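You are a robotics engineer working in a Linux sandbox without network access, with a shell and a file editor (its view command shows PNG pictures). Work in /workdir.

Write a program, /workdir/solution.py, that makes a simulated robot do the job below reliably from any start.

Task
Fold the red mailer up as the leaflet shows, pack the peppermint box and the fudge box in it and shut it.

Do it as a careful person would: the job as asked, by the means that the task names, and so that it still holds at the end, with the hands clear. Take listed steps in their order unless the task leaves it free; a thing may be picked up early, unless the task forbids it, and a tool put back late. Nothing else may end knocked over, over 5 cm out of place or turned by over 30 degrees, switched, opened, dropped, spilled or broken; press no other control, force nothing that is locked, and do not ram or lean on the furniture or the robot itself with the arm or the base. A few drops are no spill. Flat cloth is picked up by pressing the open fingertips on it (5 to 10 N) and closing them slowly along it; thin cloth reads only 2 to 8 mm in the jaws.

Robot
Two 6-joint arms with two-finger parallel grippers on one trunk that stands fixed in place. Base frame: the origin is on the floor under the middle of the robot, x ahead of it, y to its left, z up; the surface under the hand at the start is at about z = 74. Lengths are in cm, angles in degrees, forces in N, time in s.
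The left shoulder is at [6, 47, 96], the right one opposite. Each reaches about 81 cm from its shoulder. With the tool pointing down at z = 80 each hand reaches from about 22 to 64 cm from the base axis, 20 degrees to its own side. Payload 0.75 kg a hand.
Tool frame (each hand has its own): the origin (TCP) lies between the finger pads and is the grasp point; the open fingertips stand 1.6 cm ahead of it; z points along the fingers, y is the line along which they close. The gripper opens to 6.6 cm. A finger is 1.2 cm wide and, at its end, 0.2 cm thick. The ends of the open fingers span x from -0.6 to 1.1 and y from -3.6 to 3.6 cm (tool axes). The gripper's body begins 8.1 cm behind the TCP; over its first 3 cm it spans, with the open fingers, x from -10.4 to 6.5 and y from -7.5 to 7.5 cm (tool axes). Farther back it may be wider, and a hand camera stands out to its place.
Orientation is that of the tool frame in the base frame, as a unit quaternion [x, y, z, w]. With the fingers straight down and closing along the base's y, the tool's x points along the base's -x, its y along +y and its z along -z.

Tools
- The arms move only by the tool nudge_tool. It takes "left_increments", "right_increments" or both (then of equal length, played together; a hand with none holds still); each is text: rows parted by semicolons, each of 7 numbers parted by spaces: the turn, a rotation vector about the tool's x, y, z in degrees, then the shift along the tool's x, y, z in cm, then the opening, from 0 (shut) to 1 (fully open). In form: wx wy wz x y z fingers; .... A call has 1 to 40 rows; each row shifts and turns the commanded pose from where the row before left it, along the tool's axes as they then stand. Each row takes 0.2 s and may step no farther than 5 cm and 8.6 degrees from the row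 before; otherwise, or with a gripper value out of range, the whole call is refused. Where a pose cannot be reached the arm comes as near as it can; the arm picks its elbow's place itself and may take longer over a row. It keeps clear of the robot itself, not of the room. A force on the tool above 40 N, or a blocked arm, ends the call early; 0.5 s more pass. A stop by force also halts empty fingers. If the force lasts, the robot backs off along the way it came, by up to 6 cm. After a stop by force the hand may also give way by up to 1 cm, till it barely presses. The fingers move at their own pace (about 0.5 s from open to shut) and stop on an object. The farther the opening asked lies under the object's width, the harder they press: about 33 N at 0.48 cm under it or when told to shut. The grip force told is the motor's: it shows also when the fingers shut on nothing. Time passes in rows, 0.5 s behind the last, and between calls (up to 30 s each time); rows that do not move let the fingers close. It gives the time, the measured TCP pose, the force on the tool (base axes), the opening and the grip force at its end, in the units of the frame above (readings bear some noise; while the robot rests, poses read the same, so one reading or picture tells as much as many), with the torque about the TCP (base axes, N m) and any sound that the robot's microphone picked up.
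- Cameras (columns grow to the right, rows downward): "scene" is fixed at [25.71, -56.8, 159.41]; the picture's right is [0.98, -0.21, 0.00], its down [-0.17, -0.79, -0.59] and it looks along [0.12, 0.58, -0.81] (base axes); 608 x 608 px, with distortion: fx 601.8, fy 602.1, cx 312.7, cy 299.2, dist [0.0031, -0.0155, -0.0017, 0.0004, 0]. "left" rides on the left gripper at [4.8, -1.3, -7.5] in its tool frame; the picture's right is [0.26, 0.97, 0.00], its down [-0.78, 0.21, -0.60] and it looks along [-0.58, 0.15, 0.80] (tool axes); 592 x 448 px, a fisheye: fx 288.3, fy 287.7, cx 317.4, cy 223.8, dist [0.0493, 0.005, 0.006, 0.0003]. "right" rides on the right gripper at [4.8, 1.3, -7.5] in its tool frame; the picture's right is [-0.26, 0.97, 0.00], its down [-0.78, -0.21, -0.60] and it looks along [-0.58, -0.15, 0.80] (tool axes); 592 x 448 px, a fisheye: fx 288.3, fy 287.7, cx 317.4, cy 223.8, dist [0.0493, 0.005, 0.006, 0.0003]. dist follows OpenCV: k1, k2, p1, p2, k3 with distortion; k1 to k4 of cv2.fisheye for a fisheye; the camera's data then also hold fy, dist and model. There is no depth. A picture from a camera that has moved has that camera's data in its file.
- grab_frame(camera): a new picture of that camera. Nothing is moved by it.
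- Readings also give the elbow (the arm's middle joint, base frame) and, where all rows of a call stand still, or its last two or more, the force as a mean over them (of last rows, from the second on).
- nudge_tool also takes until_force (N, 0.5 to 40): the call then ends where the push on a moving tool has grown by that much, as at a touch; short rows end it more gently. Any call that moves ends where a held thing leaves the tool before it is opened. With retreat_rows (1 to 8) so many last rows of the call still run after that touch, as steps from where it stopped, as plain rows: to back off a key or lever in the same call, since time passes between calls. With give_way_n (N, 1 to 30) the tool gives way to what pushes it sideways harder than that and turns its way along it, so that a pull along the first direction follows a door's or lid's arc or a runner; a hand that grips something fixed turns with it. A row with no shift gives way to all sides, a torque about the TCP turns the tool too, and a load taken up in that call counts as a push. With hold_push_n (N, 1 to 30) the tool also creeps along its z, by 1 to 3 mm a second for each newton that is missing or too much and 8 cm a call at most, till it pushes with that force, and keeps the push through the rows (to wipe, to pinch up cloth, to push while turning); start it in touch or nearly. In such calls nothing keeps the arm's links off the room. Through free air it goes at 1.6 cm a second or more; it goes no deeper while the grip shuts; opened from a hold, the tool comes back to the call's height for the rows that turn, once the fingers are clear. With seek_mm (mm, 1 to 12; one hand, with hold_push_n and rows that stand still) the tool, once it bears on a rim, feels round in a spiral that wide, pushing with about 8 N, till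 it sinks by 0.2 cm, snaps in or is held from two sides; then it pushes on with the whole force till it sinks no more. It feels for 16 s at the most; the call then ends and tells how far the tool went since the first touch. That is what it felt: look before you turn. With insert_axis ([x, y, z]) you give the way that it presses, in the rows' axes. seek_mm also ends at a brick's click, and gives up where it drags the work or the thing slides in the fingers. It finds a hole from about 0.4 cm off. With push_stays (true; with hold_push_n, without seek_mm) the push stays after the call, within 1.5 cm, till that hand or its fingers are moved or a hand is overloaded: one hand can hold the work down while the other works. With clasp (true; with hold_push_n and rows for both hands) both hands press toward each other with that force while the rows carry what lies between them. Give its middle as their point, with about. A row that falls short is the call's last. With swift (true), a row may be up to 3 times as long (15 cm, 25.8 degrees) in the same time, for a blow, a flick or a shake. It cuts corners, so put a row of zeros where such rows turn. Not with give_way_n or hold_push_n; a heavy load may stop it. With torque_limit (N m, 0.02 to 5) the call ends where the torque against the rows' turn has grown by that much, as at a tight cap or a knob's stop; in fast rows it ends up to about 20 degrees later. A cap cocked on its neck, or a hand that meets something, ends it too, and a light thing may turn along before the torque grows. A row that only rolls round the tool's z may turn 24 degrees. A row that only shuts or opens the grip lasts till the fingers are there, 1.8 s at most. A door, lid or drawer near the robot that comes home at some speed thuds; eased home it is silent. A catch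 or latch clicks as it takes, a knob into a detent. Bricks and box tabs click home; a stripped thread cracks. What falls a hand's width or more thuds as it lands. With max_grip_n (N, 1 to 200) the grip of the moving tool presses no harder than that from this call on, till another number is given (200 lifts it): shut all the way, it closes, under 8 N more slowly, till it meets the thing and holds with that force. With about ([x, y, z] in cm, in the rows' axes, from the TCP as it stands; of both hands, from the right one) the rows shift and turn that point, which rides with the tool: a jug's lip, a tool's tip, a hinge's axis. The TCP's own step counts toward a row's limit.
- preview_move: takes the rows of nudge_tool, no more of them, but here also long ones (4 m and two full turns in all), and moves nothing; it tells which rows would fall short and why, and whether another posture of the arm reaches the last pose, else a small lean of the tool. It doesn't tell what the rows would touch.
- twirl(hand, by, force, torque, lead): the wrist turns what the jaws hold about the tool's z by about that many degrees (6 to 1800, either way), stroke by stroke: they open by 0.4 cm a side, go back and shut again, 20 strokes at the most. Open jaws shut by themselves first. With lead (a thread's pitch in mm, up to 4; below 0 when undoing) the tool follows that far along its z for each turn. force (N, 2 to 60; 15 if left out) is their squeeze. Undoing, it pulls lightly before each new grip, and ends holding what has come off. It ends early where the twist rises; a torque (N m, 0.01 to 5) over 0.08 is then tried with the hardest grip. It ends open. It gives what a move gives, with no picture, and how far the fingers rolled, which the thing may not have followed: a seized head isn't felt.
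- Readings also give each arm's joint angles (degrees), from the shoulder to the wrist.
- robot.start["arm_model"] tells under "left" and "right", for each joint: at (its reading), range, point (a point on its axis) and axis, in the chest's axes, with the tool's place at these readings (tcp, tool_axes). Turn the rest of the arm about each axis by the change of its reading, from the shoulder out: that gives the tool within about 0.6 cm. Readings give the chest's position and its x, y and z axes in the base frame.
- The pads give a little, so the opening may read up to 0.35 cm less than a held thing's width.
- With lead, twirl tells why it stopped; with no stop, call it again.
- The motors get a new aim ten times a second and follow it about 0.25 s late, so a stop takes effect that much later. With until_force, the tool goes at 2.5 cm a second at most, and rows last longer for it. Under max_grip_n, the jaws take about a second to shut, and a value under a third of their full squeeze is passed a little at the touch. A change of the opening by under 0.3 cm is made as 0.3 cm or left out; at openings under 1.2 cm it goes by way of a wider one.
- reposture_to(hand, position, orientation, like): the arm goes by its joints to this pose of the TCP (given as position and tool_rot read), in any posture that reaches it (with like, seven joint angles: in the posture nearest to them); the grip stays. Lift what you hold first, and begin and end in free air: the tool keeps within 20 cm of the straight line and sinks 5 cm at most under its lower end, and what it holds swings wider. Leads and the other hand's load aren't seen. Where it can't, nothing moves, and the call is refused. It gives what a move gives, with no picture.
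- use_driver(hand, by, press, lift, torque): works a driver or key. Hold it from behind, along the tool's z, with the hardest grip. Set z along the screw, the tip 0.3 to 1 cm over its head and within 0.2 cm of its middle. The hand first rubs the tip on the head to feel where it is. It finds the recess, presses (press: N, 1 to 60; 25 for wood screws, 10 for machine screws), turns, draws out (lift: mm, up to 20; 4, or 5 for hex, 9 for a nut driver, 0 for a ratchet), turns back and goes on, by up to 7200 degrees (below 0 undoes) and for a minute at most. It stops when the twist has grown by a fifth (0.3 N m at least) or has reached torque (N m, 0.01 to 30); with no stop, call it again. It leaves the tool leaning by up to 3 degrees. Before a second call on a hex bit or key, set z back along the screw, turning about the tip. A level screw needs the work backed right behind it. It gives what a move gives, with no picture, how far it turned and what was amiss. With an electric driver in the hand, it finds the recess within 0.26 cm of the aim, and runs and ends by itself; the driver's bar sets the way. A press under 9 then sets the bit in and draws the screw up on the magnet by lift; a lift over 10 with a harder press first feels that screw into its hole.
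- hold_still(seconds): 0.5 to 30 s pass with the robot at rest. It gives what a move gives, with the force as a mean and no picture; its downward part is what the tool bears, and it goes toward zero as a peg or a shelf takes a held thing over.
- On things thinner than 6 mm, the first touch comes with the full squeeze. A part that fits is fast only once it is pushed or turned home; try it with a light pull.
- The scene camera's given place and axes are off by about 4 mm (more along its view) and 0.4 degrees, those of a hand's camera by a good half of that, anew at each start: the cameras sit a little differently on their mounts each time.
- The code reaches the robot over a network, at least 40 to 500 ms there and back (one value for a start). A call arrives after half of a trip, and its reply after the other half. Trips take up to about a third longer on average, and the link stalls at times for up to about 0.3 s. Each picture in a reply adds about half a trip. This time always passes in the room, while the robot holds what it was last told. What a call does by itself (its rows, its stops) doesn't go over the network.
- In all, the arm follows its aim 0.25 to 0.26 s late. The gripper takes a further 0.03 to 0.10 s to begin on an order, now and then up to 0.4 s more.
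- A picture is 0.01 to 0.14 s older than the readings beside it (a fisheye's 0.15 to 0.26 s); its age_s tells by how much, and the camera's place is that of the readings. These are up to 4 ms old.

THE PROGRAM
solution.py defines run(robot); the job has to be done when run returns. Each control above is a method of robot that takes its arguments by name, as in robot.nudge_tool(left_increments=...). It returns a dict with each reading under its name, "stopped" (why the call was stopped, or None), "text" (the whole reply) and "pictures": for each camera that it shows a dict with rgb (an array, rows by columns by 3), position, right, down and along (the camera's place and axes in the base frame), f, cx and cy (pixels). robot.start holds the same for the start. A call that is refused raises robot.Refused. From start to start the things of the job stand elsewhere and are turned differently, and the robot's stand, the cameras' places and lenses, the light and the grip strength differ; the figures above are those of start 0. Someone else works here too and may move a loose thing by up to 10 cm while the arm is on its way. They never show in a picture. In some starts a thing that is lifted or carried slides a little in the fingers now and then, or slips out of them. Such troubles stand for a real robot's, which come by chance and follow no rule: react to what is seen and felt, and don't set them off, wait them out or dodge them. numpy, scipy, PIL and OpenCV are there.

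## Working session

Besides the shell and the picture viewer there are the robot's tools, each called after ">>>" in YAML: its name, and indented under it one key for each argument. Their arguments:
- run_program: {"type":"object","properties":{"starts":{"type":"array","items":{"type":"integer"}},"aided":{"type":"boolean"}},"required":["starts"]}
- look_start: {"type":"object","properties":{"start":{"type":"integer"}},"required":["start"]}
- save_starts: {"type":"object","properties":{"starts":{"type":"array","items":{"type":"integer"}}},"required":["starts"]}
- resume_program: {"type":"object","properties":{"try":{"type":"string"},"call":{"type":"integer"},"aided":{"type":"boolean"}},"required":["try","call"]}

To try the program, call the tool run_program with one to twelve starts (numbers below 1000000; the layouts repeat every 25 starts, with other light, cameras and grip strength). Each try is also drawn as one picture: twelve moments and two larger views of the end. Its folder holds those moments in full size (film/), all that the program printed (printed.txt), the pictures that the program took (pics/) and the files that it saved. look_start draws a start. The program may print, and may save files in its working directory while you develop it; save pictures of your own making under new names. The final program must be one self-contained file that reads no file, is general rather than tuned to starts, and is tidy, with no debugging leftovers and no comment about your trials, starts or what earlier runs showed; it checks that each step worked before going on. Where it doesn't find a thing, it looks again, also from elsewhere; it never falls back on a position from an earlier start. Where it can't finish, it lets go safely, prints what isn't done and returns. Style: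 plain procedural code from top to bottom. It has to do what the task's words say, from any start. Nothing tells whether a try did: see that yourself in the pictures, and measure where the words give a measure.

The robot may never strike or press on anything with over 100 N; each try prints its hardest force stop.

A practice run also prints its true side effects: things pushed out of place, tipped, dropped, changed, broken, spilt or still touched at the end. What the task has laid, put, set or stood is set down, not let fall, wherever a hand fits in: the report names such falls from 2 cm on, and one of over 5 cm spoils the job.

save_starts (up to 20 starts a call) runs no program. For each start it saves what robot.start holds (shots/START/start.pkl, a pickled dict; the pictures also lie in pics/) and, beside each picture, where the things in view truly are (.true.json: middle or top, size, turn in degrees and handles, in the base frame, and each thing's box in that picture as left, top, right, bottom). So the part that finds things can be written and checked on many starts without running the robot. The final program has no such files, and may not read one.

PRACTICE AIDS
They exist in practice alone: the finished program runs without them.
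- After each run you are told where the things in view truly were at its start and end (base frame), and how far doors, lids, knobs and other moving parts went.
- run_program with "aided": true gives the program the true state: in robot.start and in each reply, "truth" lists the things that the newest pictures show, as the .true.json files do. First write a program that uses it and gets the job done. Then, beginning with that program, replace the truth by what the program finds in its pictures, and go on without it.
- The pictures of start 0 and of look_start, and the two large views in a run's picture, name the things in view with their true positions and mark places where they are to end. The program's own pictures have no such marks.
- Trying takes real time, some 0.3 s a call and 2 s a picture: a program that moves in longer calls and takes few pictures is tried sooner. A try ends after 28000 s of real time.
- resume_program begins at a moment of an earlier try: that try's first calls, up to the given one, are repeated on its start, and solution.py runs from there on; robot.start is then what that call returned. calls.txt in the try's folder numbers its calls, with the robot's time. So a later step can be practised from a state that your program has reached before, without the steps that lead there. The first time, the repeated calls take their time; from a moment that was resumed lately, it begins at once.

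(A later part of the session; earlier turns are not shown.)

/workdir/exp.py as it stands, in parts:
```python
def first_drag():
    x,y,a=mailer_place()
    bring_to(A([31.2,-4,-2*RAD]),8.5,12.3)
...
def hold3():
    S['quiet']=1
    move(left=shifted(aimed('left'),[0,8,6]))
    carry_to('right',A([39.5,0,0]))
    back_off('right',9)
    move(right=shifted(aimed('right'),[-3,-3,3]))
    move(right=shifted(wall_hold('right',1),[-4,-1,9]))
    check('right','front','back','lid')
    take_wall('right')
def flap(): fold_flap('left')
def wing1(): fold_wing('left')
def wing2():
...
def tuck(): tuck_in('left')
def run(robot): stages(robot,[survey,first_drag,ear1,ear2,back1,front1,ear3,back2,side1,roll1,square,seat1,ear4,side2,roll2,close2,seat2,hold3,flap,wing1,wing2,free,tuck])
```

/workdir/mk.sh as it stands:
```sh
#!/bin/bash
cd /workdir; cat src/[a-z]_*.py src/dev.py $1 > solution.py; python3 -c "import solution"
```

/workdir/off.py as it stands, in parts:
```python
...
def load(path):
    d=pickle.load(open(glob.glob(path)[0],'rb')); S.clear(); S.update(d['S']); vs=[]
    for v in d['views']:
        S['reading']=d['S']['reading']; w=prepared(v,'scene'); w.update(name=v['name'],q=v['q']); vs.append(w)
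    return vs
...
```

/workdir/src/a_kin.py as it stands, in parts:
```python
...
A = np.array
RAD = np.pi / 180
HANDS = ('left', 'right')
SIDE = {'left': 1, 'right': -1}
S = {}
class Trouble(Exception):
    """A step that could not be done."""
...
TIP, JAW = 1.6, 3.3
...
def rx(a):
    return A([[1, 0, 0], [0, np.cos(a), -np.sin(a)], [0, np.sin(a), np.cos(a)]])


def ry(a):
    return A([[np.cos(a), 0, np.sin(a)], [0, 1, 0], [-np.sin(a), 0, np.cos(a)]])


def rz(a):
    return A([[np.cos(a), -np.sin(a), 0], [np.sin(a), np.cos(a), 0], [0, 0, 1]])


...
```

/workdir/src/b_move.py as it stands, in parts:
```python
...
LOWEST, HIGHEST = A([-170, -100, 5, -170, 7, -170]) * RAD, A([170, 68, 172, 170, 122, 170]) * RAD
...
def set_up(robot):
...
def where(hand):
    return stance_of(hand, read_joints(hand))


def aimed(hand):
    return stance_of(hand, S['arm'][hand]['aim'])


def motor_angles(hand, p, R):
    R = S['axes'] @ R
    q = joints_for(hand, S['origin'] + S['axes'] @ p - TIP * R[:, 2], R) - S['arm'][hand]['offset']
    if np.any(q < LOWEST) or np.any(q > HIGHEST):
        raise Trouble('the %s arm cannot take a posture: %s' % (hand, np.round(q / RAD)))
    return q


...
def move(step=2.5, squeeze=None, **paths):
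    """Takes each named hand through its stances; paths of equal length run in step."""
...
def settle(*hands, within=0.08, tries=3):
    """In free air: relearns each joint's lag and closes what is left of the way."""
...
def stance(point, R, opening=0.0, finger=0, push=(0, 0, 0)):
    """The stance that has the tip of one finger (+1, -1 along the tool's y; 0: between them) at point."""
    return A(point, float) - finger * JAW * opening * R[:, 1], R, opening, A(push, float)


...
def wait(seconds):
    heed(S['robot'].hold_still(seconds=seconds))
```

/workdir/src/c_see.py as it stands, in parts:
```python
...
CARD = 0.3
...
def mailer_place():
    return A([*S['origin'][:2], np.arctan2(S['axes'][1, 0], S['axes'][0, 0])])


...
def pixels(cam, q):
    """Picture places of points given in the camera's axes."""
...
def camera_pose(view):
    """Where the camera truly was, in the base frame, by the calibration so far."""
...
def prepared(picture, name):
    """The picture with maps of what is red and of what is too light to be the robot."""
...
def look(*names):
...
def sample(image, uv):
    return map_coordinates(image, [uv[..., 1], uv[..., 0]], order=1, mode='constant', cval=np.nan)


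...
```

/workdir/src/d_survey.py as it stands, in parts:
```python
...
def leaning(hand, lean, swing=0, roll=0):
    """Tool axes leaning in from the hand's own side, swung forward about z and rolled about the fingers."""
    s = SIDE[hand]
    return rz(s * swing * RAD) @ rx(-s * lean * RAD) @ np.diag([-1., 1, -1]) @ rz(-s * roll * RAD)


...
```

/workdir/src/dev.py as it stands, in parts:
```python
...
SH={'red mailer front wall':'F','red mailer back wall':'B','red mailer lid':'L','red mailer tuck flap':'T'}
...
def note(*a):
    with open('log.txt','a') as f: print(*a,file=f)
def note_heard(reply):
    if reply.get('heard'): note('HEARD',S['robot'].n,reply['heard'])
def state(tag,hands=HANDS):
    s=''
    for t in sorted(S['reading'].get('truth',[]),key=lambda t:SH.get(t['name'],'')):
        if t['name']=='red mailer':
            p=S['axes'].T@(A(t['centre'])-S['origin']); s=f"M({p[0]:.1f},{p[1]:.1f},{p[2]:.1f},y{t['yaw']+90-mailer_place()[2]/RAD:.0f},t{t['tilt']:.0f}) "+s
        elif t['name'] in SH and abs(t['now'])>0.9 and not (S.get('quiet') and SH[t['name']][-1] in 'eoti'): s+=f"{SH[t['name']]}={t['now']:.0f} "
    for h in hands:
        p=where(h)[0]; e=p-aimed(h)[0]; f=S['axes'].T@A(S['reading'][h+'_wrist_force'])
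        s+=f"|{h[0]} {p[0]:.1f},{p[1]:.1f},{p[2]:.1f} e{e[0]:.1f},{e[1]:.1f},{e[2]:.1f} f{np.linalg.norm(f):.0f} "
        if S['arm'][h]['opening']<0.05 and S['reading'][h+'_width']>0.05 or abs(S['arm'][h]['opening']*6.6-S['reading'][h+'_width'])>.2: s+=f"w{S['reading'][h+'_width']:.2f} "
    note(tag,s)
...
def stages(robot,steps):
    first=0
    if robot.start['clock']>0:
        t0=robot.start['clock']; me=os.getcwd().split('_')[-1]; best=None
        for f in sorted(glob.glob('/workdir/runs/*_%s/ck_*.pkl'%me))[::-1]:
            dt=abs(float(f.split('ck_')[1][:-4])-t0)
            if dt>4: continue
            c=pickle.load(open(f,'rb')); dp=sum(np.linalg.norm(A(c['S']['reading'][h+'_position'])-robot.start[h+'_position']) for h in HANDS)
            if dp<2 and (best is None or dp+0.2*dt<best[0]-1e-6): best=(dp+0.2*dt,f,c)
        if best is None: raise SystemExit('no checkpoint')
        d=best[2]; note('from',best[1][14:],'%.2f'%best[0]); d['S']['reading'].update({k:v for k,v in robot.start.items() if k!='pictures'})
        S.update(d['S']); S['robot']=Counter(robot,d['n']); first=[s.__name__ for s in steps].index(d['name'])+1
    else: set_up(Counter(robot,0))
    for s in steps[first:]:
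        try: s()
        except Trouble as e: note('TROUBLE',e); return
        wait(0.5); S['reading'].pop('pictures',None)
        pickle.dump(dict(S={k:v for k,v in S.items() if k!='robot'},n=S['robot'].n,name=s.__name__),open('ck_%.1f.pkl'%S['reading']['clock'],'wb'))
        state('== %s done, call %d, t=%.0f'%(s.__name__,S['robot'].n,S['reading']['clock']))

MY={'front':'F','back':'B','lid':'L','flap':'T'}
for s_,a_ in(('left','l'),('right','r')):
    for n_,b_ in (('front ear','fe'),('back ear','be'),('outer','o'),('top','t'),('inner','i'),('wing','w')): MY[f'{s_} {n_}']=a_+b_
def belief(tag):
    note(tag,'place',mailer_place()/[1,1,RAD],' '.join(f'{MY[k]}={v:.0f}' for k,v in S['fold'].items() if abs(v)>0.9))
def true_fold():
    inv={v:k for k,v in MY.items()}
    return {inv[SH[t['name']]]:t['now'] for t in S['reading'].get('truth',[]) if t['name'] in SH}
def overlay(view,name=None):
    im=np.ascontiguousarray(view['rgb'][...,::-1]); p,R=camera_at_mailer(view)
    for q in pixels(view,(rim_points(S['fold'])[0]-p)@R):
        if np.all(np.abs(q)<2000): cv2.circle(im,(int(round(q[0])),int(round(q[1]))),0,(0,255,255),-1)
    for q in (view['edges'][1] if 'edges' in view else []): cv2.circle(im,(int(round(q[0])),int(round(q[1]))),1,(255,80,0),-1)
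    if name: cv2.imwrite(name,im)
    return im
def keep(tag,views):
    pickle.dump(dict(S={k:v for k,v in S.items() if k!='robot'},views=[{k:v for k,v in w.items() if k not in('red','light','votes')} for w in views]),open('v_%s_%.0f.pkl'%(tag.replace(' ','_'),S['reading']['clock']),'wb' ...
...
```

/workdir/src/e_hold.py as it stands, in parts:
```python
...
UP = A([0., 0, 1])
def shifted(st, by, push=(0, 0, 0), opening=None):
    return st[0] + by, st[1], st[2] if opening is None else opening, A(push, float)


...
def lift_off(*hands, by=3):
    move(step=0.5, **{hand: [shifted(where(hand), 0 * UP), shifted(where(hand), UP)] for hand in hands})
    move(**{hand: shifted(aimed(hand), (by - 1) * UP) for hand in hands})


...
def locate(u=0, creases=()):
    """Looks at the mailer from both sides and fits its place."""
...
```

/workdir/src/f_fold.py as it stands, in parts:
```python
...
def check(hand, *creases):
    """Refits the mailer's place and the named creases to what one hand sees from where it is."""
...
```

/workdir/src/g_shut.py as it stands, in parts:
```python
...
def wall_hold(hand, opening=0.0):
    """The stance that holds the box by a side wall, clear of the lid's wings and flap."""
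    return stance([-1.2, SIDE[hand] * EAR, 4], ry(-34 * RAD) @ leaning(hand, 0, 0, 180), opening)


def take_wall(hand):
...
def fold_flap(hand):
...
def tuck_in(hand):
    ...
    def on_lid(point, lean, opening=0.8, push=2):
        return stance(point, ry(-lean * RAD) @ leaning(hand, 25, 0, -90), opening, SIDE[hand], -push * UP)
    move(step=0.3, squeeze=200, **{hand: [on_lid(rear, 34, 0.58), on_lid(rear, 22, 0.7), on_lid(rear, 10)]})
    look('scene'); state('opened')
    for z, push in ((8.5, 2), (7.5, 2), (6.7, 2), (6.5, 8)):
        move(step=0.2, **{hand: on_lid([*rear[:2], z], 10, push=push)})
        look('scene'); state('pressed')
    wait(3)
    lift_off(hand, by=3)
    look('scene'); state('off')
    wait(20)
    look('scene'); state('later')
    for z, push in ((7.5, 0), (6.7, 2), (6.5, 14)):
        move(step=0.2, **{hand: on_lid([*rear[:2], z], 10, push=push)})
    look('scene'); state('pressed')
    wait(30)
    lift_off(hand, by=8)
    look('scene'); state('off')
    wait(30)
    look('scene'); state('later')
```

```bash
cd /workdir && cat > src/e_sweets.py <<'E'


# ---------------------------------------------------------------- the boxes of sweets
# Size of each box, and of its green part from the top down: a label, or the whole box.
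SWEETS = {'peppermint box': ((13.5, 4.8, 1.7), (8.6, 2.6, 0)), 'fudge box': ((10.5, 5.2, 1.8), (10.5, 5.2, 1.8))}
DOWN = np.diag([-1., 1, -1])


def rays(cam, uv):
    """Directions, in the camera's axes, of picture places."""
    xy = (uv - [cam['cx'], cam['cy']]) / [cam['f'], cam['fy']]
    r = np.linalg.norm(xy, axis=1) + 1e-9
    a, d = np.arctan(r), cam['dist']
    if cam['model'] == 'fisheye':
        for _ in range(8):
            a = r / (1 + a ** 2 * (d[0] + a ** 2 * (d[1] + a ** 2 * (d[2] + a ** 2 * d[3]))))
    return np.column_stack([xy * (np.sin(a) / r)[:, None], np.cos(a)])


def green_shapes(view):
    rgb = cv2.GaussianBlur(view['rgb'].astype(np.float32), (0, 0), 0.8)
    green = (rgb[..., 1] - np.maximum(rgb[..., 0], rgb[..., 2])) / (rgb[..., 1] + 20) > 0.13
    green = cv2.morphologyEx(green.astype(np.uint8), cv2.MORPH_CLOSE, np.ones((9, 9)))
    shapes = cv2.findContours(green, cv2.RETR_EXTERNAL, cv2.CHAIN_APPROX_SIMPLE)[0]
    return [cv2.convexHull(shape)[:, 0].astype(float) for shape in shapes if cv2.contourArea(shape) > 30]


def sight(name, views, floor=0):
    """The best sighting of a box lying at a height over the table: how far off its size is, and x, y, angle."""
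    (_, _, height), (length, width, depth) = SWEETS[name]
    top, best = S['origin'][2] + floor + height, (np.inf, None)
    for view in views:
        p, R = camera_pose(view)
        for shape in green_shapes(view):
            ways = rays(view, shape) @ R.T
            if ways[:, 2].max() > -0.15:
                continue
            plans = [(p + ways * (z - p[2]) / ways[:, 2:])[:, :2].astype(np.float32) for z in (top, top - depth - 0.01)]
            area, plan = cv2.intersectConvexConvex(*plans)
            if area < 3:
                continue
            (x, y), sides, angle = cv2.minAreaRect(plan)
            angle = (angle + 90 * (sides[1] > sides[0])) * RAD
            ends = A([(u, v, 0) for u in (-6, -5.5, -5, 5, 5.5, 6) for v in np.linspace(-1.5, 1.5, 7)])
            red = sample(view['red'], pixels(view, (ends @ rz(angle).T + [x, y, top] - p) @ R))
            striped = 0.15 < np.mean(np.nan_to_num(red) > 0.25) < 0.8
            miss = abs(max(sides) / length - 1) + abs(min(sides) / width - 1) + 0.5 * (depth == 0 and not striped)
            if miss < best[0] and 15 < x < 75 and abs(y) < 62:
                best = miss, A([x, y, angle])
    return best


def from_base(point, R, opening):
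    """The stance for a point given by the base's x and y and the height over the table."""
    return stance(S['axes'].T @ (A(point) - [*S['origin'][:2], 0]), S['axes'].T @ R, opening)


def ease(hand, st):
    """How well a stance suits the arm: below 0 it is out of reach or too near the robot's platform."""
    try:
        q = motor_angles(hand, *st[:2])
    except Trouble:
        return -9
    corners = A([(x, y, -9.7) for x in (-3, 3) for y in (-7.5, 7.5)] + [(-10.4, 0, -10), (6.5, 0, -9)])
    corners = (corners @ st[1].T + st[0]) @ S['axes'].T + S['origin']
    room = np.maximum(corners[:, 0] - 17, corners[:, 2] - 83).min() - 2.3
    return min(room / 4, (HIGHEST - q).min() / 0.15 - 0.2, (q - LOWEST).min() / 0.15 - 0.5, 1)


def stand_by(*hands):
    """Raises the hands and takes them to their own sides."""
    paths = {}
    for hand in hands:
        here = aimed(hand)
        paths[hand] = [shifted(here, max(16 - here[0][2], 0) * UP, opening=1),
                       from_base((28, SIDE[hand] * 35, 20), DOWN, 1)]
    move(step=3.5, squeeze=200, **paths)


def search_for(name):
    """Looks over both sides of the table, from several places, till a box is seen."""
    for x, y, roll in ((28, 35, 0), (36, 42, 45), (42, 28, -40), (44, 36, 100)):
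        move(step=3.5, **{hand: from_base((x, SIDE[hand] * y, 20), leaning(hand, 0, 0, roll), 1) for hand in HANDS})
        miss, place = sight(name, look('scene', *HANDS))
        if miss < 0.45:
            return place
    raise Trouble('the %s is not to be seen' % name)


def sweet_grip(hand, place):
    """The tool axes, in the base frame, that suit best to take a box across its width."""
    options = []
    for flip in (0, np.pi):
        for along in (0, 15, -15, 30, -30):
            for across in (0, 9, -9):
                R = rz(place[2] + flip) @ rx(across * RAD) @ ry(along * RAD) @ DOWN
                room = min(ease(hand, from_base((*place[:2], z), R, 1)) for z in (0.5, 9))
                options.append((min(room, 0.7) - abs(along) / 50 - abs(across) / 20 - 5 * (room < 0), along, R))
    score, along, R = max(options, key=lambda option: option[0])
    if score < -4:
        raise Trouble('a box of sweets is out of reach')
    return R, ry(along * RAD) @ DOWN


def pick_up(name):
    """Finds a box, takes it and lifts it; returns the hand and the tool's axes in the box's."""
    place = S['sweets'].get(name)
    for attempt in range(8):
        if place is None:
            place = search_for(name)
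        hand = HANDS[int(place[1] < 0)]
        R, held = sweet_grip(hand, place)
        move(step=3.5, **{hand: from_base(A([*place[:2], 10]) + 2.5 * R[:, 0] * [1, 1, 0], R, 1)})
        settle(hand, tries=0)
        views = look(hand)
        miss, seen = sight(name, views); keep('sweet', views); note('sight', name, '%.2f' % miss, seen)
        if miss > 0.25 or np.linalg.norm(seen[:2] - place[:2]) > 2.5 or abs(np.sin(seen[2] - place[2])) > 0.3:
            place = seen if miss < 0.25 or miss < 1 and attempt % 2 == 0 else None
            continue
        place = seen
        R, held = sweet_grip(hand, place)
        grip = from_base((*place[:2], 0.4 + JAW * abs(R[2, 1])), R, 1)
        move(**{hand: [shifted(grip, 8 * UP), shifted(grip, 3 * UP)]})
        settle(hand, tries=2)
        down = move(step=0.5, **{hand: grip}) and where(hand)[0][2] < grip[0][2] + 0.6
        if down:
            move(squeeze=200, **{hand: shifted(grip, 0, opening=0)})
            state('gripped', [hand])
            if holds(hand, name) and move(step=0.8, **{hand: shifted(grip, 4 * UP, opening=0)}) and holds(hand, name):
                return hand, held
        move(**{hand: shifted(where(hand), 0, opening=1)})
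        move(**{hand: shifted(grip, 10 * UP)})
    raise Trouble('the %s could not be picked up' % name)


def holds(hand, name):
    return -0.7 < S['reading'][hand + '_width'] - SWEETS[name][0][1] < 0.35


def holding(hand, held, point, tilt=0):
    """The stance that has the held box's middle at a point, its length along v, its far side tilted up."""
    options = []
    for turn in (-90, 90):
        box = ry(-tilt * RAD) @ rz(SIDE[hand] * turn * RAD)
        options.append(stance(point - 0.4 * box[:, 2], box @ held))
    return options[0] if ease(hand, options[0]) > 0 else options[1]


def in_the_way(name):
    length, width = SWEETS[name][0][:2]
    x, y, angle = S['sweets'][name]
    rim = A([(u, v, 0) for u in np.linspace(-0.5, 0.5, 7) * length for v in (-width / 2, width / 2)])
    rim = rim @ rz(angle).T + [x, y, 0]
    return np.any(np.abs(rim[:, 1]) < np.where(rim[:, 0] < 48, 32, 19))


def put_aside(name):
    """Moves a box out of the room that the folding needs."""
    for attempt in range(4):
        hand, held = pick_up(name)
        spot = (49, SIDE[hand] * 42)
        there = holding(hand, held, from_base((*spot, 0.9), DOWN, 0)[0])
        S['sweets'][name] = None
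        done = move(step=2, **{hand: shifted(there, 3 * UP)}) and move(step=0.4, **{hand: there})
        if done:
            S['sweets'][name] = A([*spot, mailer_place()[2] + np.pi / 2])
        move(**{hand: shifted(aimed(hand), 0, opening=1)})
        look('scene'); state('parked %s' % done, [hand])
        stand_by(hand)
        if done:
            return
    raise Trouble('the %s could not be moved aside' % name)


def clear_room():
    S['sweets'] = {}
    for name in SWEETS:
        S['sweets'][name] = search_for(name)
    note('sweets', S['sweets']); state('  ', [])
    for name in SWEETS:
        if in_the_way(name):
            put_aside(name)


def look_inside(hand):
    """Looks into the open mailer from above its front wall and refits its place."""
    move(step=3.5, **{hand: stance((-7, SIDE[hand] * 5, 16), ry(-5 * RAD) @ leaning(hand, 12), 1)})
    return check(hand, 'lid')


def pack(name, floor):
    """Lays a box in the mailer. The hand leans back to pass between the front wall and the upright lid."""
    tilt, middle = np.interp(floor, [0.3, 2], [24, 21]), A([np.interp(floor, [0.3, 2], [2.1, 1.3]), 0, floor + 2.3])
    for attempt in range(4):
        hand, held = pick_up(name)
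        S['sweets'][name] = None
        there = holding(hand, held, middle, tilt)
        over = shifted(there, [-1, 0, 9.6 - middle[2]])
        done = move(step=2, **{hand: [shifted(aimed(hand), 5 * UP), shifted(over, [-1, SIDE[hand] * 18, 0]), over]})
        if done:
            settle(hand, tries=1)
            keep('held', look(hand, 'scene')); state('over', [hand])
            done = move(step=0.6, **{hand: [shifted(there, [-0.4, 0, 4]), shifted(there, 2 * UP), there]})
            look('scene'); state('down', [hand])
        opening = (SWEETS[name][0][1] + 0.45) / (2 * JAW)
        move(**{hand: shifted(aimed(hand), 0, opening=opening)})
        look('scene'); state('opened', [hand])
        move(step=0.8, **{hand: [shifted(aimed(hand), 2.5 * UP), shifted(over, 0, opening=opening)]})
        views = look_inside(hand)
        miss, seen = sight(name, views, floor)
        note('packed', '%.2f' % miss, None if seen is None else S['axes'].T @ (A([*seen[:2], 0]) - S['origin']))
        stand_by(hand)
        if miss < 1 and np.all(np.abs(S['axes'].T @ (A([*seen[:2], 0]) - S['origin']))[:2] < [5, 8]):
            return
    raise Trouble('the %s could not be packed' % name)
E
python3 - <<'E'
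s=open('/workdir/src/dev.py').read()
s=s.replace("""        elif t['name'] in SH and""","""        elif t['name'].endswith(' box') and S.get('boxes',1):
            p=S['axes'].T@(A(t['centre'])-S['origin'])
            if S.get('boxes',1)==1: s+=f"{t['name'][0]}({t['centre'][0]},{t['centre'][1]},{p[2]:.1f},y{t['yaw']:.0f},t{t['tilt']:.0f}) "
            else: s+=f"{t['name'][0]}({p[0]:.1f},{p[1]:.1f},{p[2]:.1f},y{t['yaw']-mailer_place()[2]/RAD:.0f},t{t['tilt']:.0f}) "
        elif t['name'] in SH and""")
open('/workdir/src/dev.py','w').write(s)
s=open('/workdir/exp.py').read()
s=s.replace("def first_drag():\n","def sweets():\n    clear_room(); S['boxes']=0\ndef first_drag():\n    locate(8.5)\n")
s=s.replace("""    move(right=shifted(aimed('right'),[-3,-3,3]))
    move(right=shifted(wall_hold('right',1),[-4,-1,9]))
    check('right','front','back','lid')
    take_wall('right')
def flap(): fold_flap('left')
""","""    stand_by('left')
    look_inside('right')
    stand_by('right')
def pack1():
    S['boxes']=2; S.setdefault('sweets',{}); pack('peppermint box',CARD)
def pack2(): pack('fudge box',CARD+1.7)
def flap():
    take_wall('right')
    move(left=stance((-2,20,20),leaning('left',40),1))
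    fold_flap('left')
""")
s=s.replace("[survey,first_drag","[survey,sweets,first_drag").replace("hold3,flap","hold3,pack1,pack2,flap")
open('/workdir/exp.py','w').write(s)
s=open('/workdir/src/g_shut.py').read()
i=s.index("    wait(3)\n    lift_off(hand, by=3)")
s=s[:i]+"    wait(5)\n    lift_off(hand, by=8)\n    look('scene'); state('off')\n"
open('/workdir/src/g_shut.py','w').write(s)
E
./mk.sh exp.py && python3 - <<'E'
from off import *
import pickle
class R: pass
for n in range(25):
    R.start=pickle.load(open(f'shots/{n}/start.pkl','rb')); set_up(R)
    T={}
    for c in ('scene','left','right'):
        for t in json.load(open(f'shots/{n}/pics/000_{c}.true.json'))['things']: T[t['name']]=t
    s='%2d'%n
    for name in SWEETS:
        t=T[name]; pl=A([*t['centre'][:2],t['yaw']*RAD]); hand=HANDS[int(pl[1]<0)]
        for c in ('scene',hand):
            m,p=sight(name,[prepared(R.start['pictures'][c],c)])
            s+=' %4.2f %-14s'%(min(m,9),'' if p is None else '%.1f,%.1f,%.0f'%(*(p-pl)[:2],((p-pl)[2]/RAD+90)%180-90))
        Rr,held=sweet_grip(hand,pl); s+=' g%.0f,%.0f |'%(np.arcsin(Rr[2,0])/RAD,np.arcsin(Rr[2,1])/RAD)
    print(s)
E
```

```text
 0 1.82 -17.1,-58.0,20 0.29 -1.5,-0.9,-1   g0,0 | 0.02 0.7,0.2,-0     0.01 0.1,-2.7,-3    g0,0 |
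 1 0.79 -0.5,-0.3,1    1.30 -3.3,-57.6,55  g0,0 | 0.32 1.1,0.3,-1     0.22 -2.4,2.2,2     g0,0 |
 2 2.22 -16.9,-69.4,-79 0.14 -0.4,-2.0,1    g0,0 | 0.09 0.5,0.5,-0     0.06 2.5,-1.6,5     g0,0 |
 3 0.08 0.0,-0.1,0     0.06 2.1,2.4,-1     g0,0 | 0.57 1.5,1.7,-1     0.13 -1.7,1.8,-1    g0,0 |
 4 1.68 -7.8,-76.2,-7  0.09 -0.7,-1.3,1    g0,0 | 0.12 0.2,-0.3,1     0.04 0.6,-1.8,1     g30,0 |
 5 1.79 -6.0,-68.6,69  0.03 -0.3,1.3,3     g0,0 | 0.10 0.1,0.0,-1     0.05 0.1,-1.8,2     g0,0 |
 6 0.48 0.0,1.4,1      0.41 -5.4,-0.0,1    g0,0 | 0.01 0.1,0.4,0      9.00                g0,0 |
 7 0.17 0.1,2.1,-0     0.24 -1.2,-2.9,-0   g0,0 | 0.02 0.2,0.9,1      0.16 -0.5,-0.0,-0   g0,0 |
 8 2.07 -4.4,-73.6,28  0.18 -0.9,-1.7,0    g0,0 | 0.05 0.3,0.6,-0     0.30 1.4,-3.4,2     g30,0 |
 9 0.28 -0.6,-1.5,1    0.08 -0.5,0.6,-1    g0,0 | 0.23 0.1,-1.9,1     0.23 1.3,1.9,-1     g0,0 |
10 0.23 -0.5,-0.4,0    0.22 2.1,-0.5,-2    g0,0 | 0.08 -0.1,-0.2,1    0.07 2.8,-3.7,-1    g0,0 |
11 0.06 0.0,-1.4,0     0.20 -1.2,-4.3,-5   g0,0 | 0.26 0.2,-2.2,2     9.00                g0,0 |
12 0.84 0.6,1.2,1      0.14 0.2,-0.6,2     g0,0 | 0.07 0.6,0.8,0      0.05 2.9,-0.6,1     g0,0 |
13 0.71 -0.2,-1.0,1    0.18 -1.1,-2.6,0    g0,0 | 0.06 0.2,-0.9,-0    0.05 -1.5,-4.9,4    g0,0 |
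14 1.92 -6.2,-80.7,0   0.33 -3.5,-2.5,-5   g0,0 | 0.03 0.2,0.0,0      0.06 0.2,-0.7,-2    g0,0 |
15 0.26 0.1,3.0,0      9.00                g0,0 | 0.01 0.1,1.7,0      9.00                g0,0 |
16 2.42 -3.6,-58.6,-12 0.23 4.3,3.0,-10    g0,0 | 0.10 0.1,0.6,-0     0.02 -0.4,1.4,2     g0,0 |
17 0.40 -0.7,1.9,-1    0.24 -2.1,-2.8,7    g0,0 | 0.04 -0.7,1.2,-1    0.10 0.1,-0.4,-1    g0,0 |
18 1.36 4.3,0.7,-51    1.42 4.0,-66.6,-29  g0,0 | 0.06 0.4,-0.5,-1    9.00                g0,0 |
19 0.66 1.2,1.8,-1     0.19 0.6,-1.0,-0    g0,0 | 0.05 1.2,1.0,-1     9.00                g0,0 |
20 0.19 0.7,0.4,0      0.15 -1.0,-0.1,2    g0,0 | 0.12 1.2,0.4,1      0.04 3.6,-5.1,6     g0,0 |
21 0.29 1.2,1.2,1      0.13 -0.6,-1.3,-2   g0,0 | 0.02 0.7,-0.0,-1    0.18 -1.3,1.4,-0    g0,0 |
22 1.87 -8.4,-72.0,-3  0.18 -2.1,-1.5,0    g0,0 | 0.02 0.6,0.6,0      0.07 -0.2,-0.8,-1   g0,0 |
23 1.39 -0.8,-69.0,30  1.80 -0.3,-65.6,-41 g0,0 | 0.87 -2.6,1.6,78    0.07 1.8,-0.8,4     g0,0 |
24 0.34 0.6,-0.3,1     0.22 -1.1,-1.3,3    g0,0 | 0.06 0.3,-0.5,0     0.04 0.6,-1.2,1     g0,0 |
```

```bash
cd /workdir && python3 - <<'E'
s=open('/workdir/src/e_sweets.py').read()
s=s.replace("return np.any(np.abs(rim[:, 1]) < np.where(rim[:, 0] < 48, 32, 19))","return x < 28 or np.any(np.abs(rim[:, 1]) < np.where(rim[:, 0] < 48, 32, 19))")
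open('/workdir/src/e_sweets.py','w').write(s)
s=open('/workdir/src/dev.py').read()
s=s.replace("""def note_heard(reply):
""","""def note_heard(reply):
    for t in reply.get('truth',[]) if reply.get('pictures') else []:
        if t['name'] in SH: S.setdefault('tr',{})[SH[t['name']]]=t['now']
        elif 'tilt' in t: S.setdefault('tr',{})[t['name']]=t
""")
s=s.replace("""        state('== %s done, call %d, t=%.0f'%(s.__name__,S['robot'].n,S['reading']['clock']))
""","""        state('== %s done, call %d, t=%.0f'%(s.__name__,S['robot'].n,S['reading']['clock']))
        bad=judge(s.__name__)
        if bad:
            note('BAD',s.__name__,bad); S['bad']=S.get('bad',0)+1
            if S['bad']>=2: return
WANT={'ear1':dict(lbe=(78,102)),'ear2':dict(rbe=(78,102),lbe=(78,102)),'front1':dict(F=(82,96)),'ear3':dict(rfe=(160,180)),'back2':dict(B=(84,96)),
 'side1':dict(ro=(35,70),rfe=(84,112)),'roll1':dict(ro=(84,95),ri=(85,125)),'square':dict(F=(84,95),B=(84,95)),'seat1':dict(rt=(76,99),ri=(80,104)),
 'ear4':dict(lfe=(84,112),lbe=(84,112)),'side2':dict(lo=(35,70)),'close2':dict(lo=(84,95),li=(85,125)),'seat2':dict(lt=(76,99),li=(80,104)),
 'flap':dict(T=(62,92)),'wing1':dict(lw=(90,106)),'wing2':dict(rw=(90,106)),'tuck':dict(L=(86,94),T=(84,96))}
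def judge(name):
    T=S.get('tr',{}); out=''
    for k,(a,b) in WANT.get(name,{}).items():
        if k in T and not a<=T[k]<=b: out+=f'{k}={T[k]:.0f} '
    if 'red mailer' in T and name not in('back1','sweets'):
        t=T['red mailer']; p=S['axes'].T@(A(t['centre'])-S['origin']); y=t['yaw']+90-mailer_place()[2]/RAD
        if np.hypot(*p[:2])>1.8 or abs(y)>6 or t['tilt']>6: out+='M(%.1f,%.1f,y%.0f,t%.0f) '%(*p[:2],y,t['tilt'])
    return out
""")
s=s.replace("        except Trouble as e: note('TROUBLE',e); return\n        wait(0.5);","        except Trouble as e: note('TROUBLE',s.__name__,e); return\n        look('scene'); wait(0.5);")
open('/workdir/src/dev.py','w').write(s)
open('/workdir/sm.sh','w').write('''#!/bin/bash
# summary of the last run: per start the last stage and anything flagged
cd /workdir; n=${1:-$(ls runs | tail -1 | cut -c1-3)}; for d in runs/${n}_*; do echo "# $d $(grep '^==' $d/log.txt | tail -1 | cut -d' ' -f2,5,6) $(tail -1 $d/printed.txt | cut -c1-120)"; grep -E '^(BAD|TROUBLE|stop|ODD|RETRY)' $d/log.txt | cut -c1-130 | head -${2:-6}; done
''')
E
chmod +x sm.sh; ./mk.sh exp.py; cat exp.py | sed -n 1,12p
```

```text
def sweets():
    clear_room(); S['boxes']=0
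def first_drag():
    locate(8.5)
    x,y,a=mailer_place()
    bring_to(A([31.2,-4,-2*RAD]),8.5,12.3)
def ear1(): fold_back_ear('left')
def ear2(): fold_back_ear('right')
def back1():
    locate(2,['left back ear','right back ear'])
    raise_back('right')
def front1(): raise_front('left')
```

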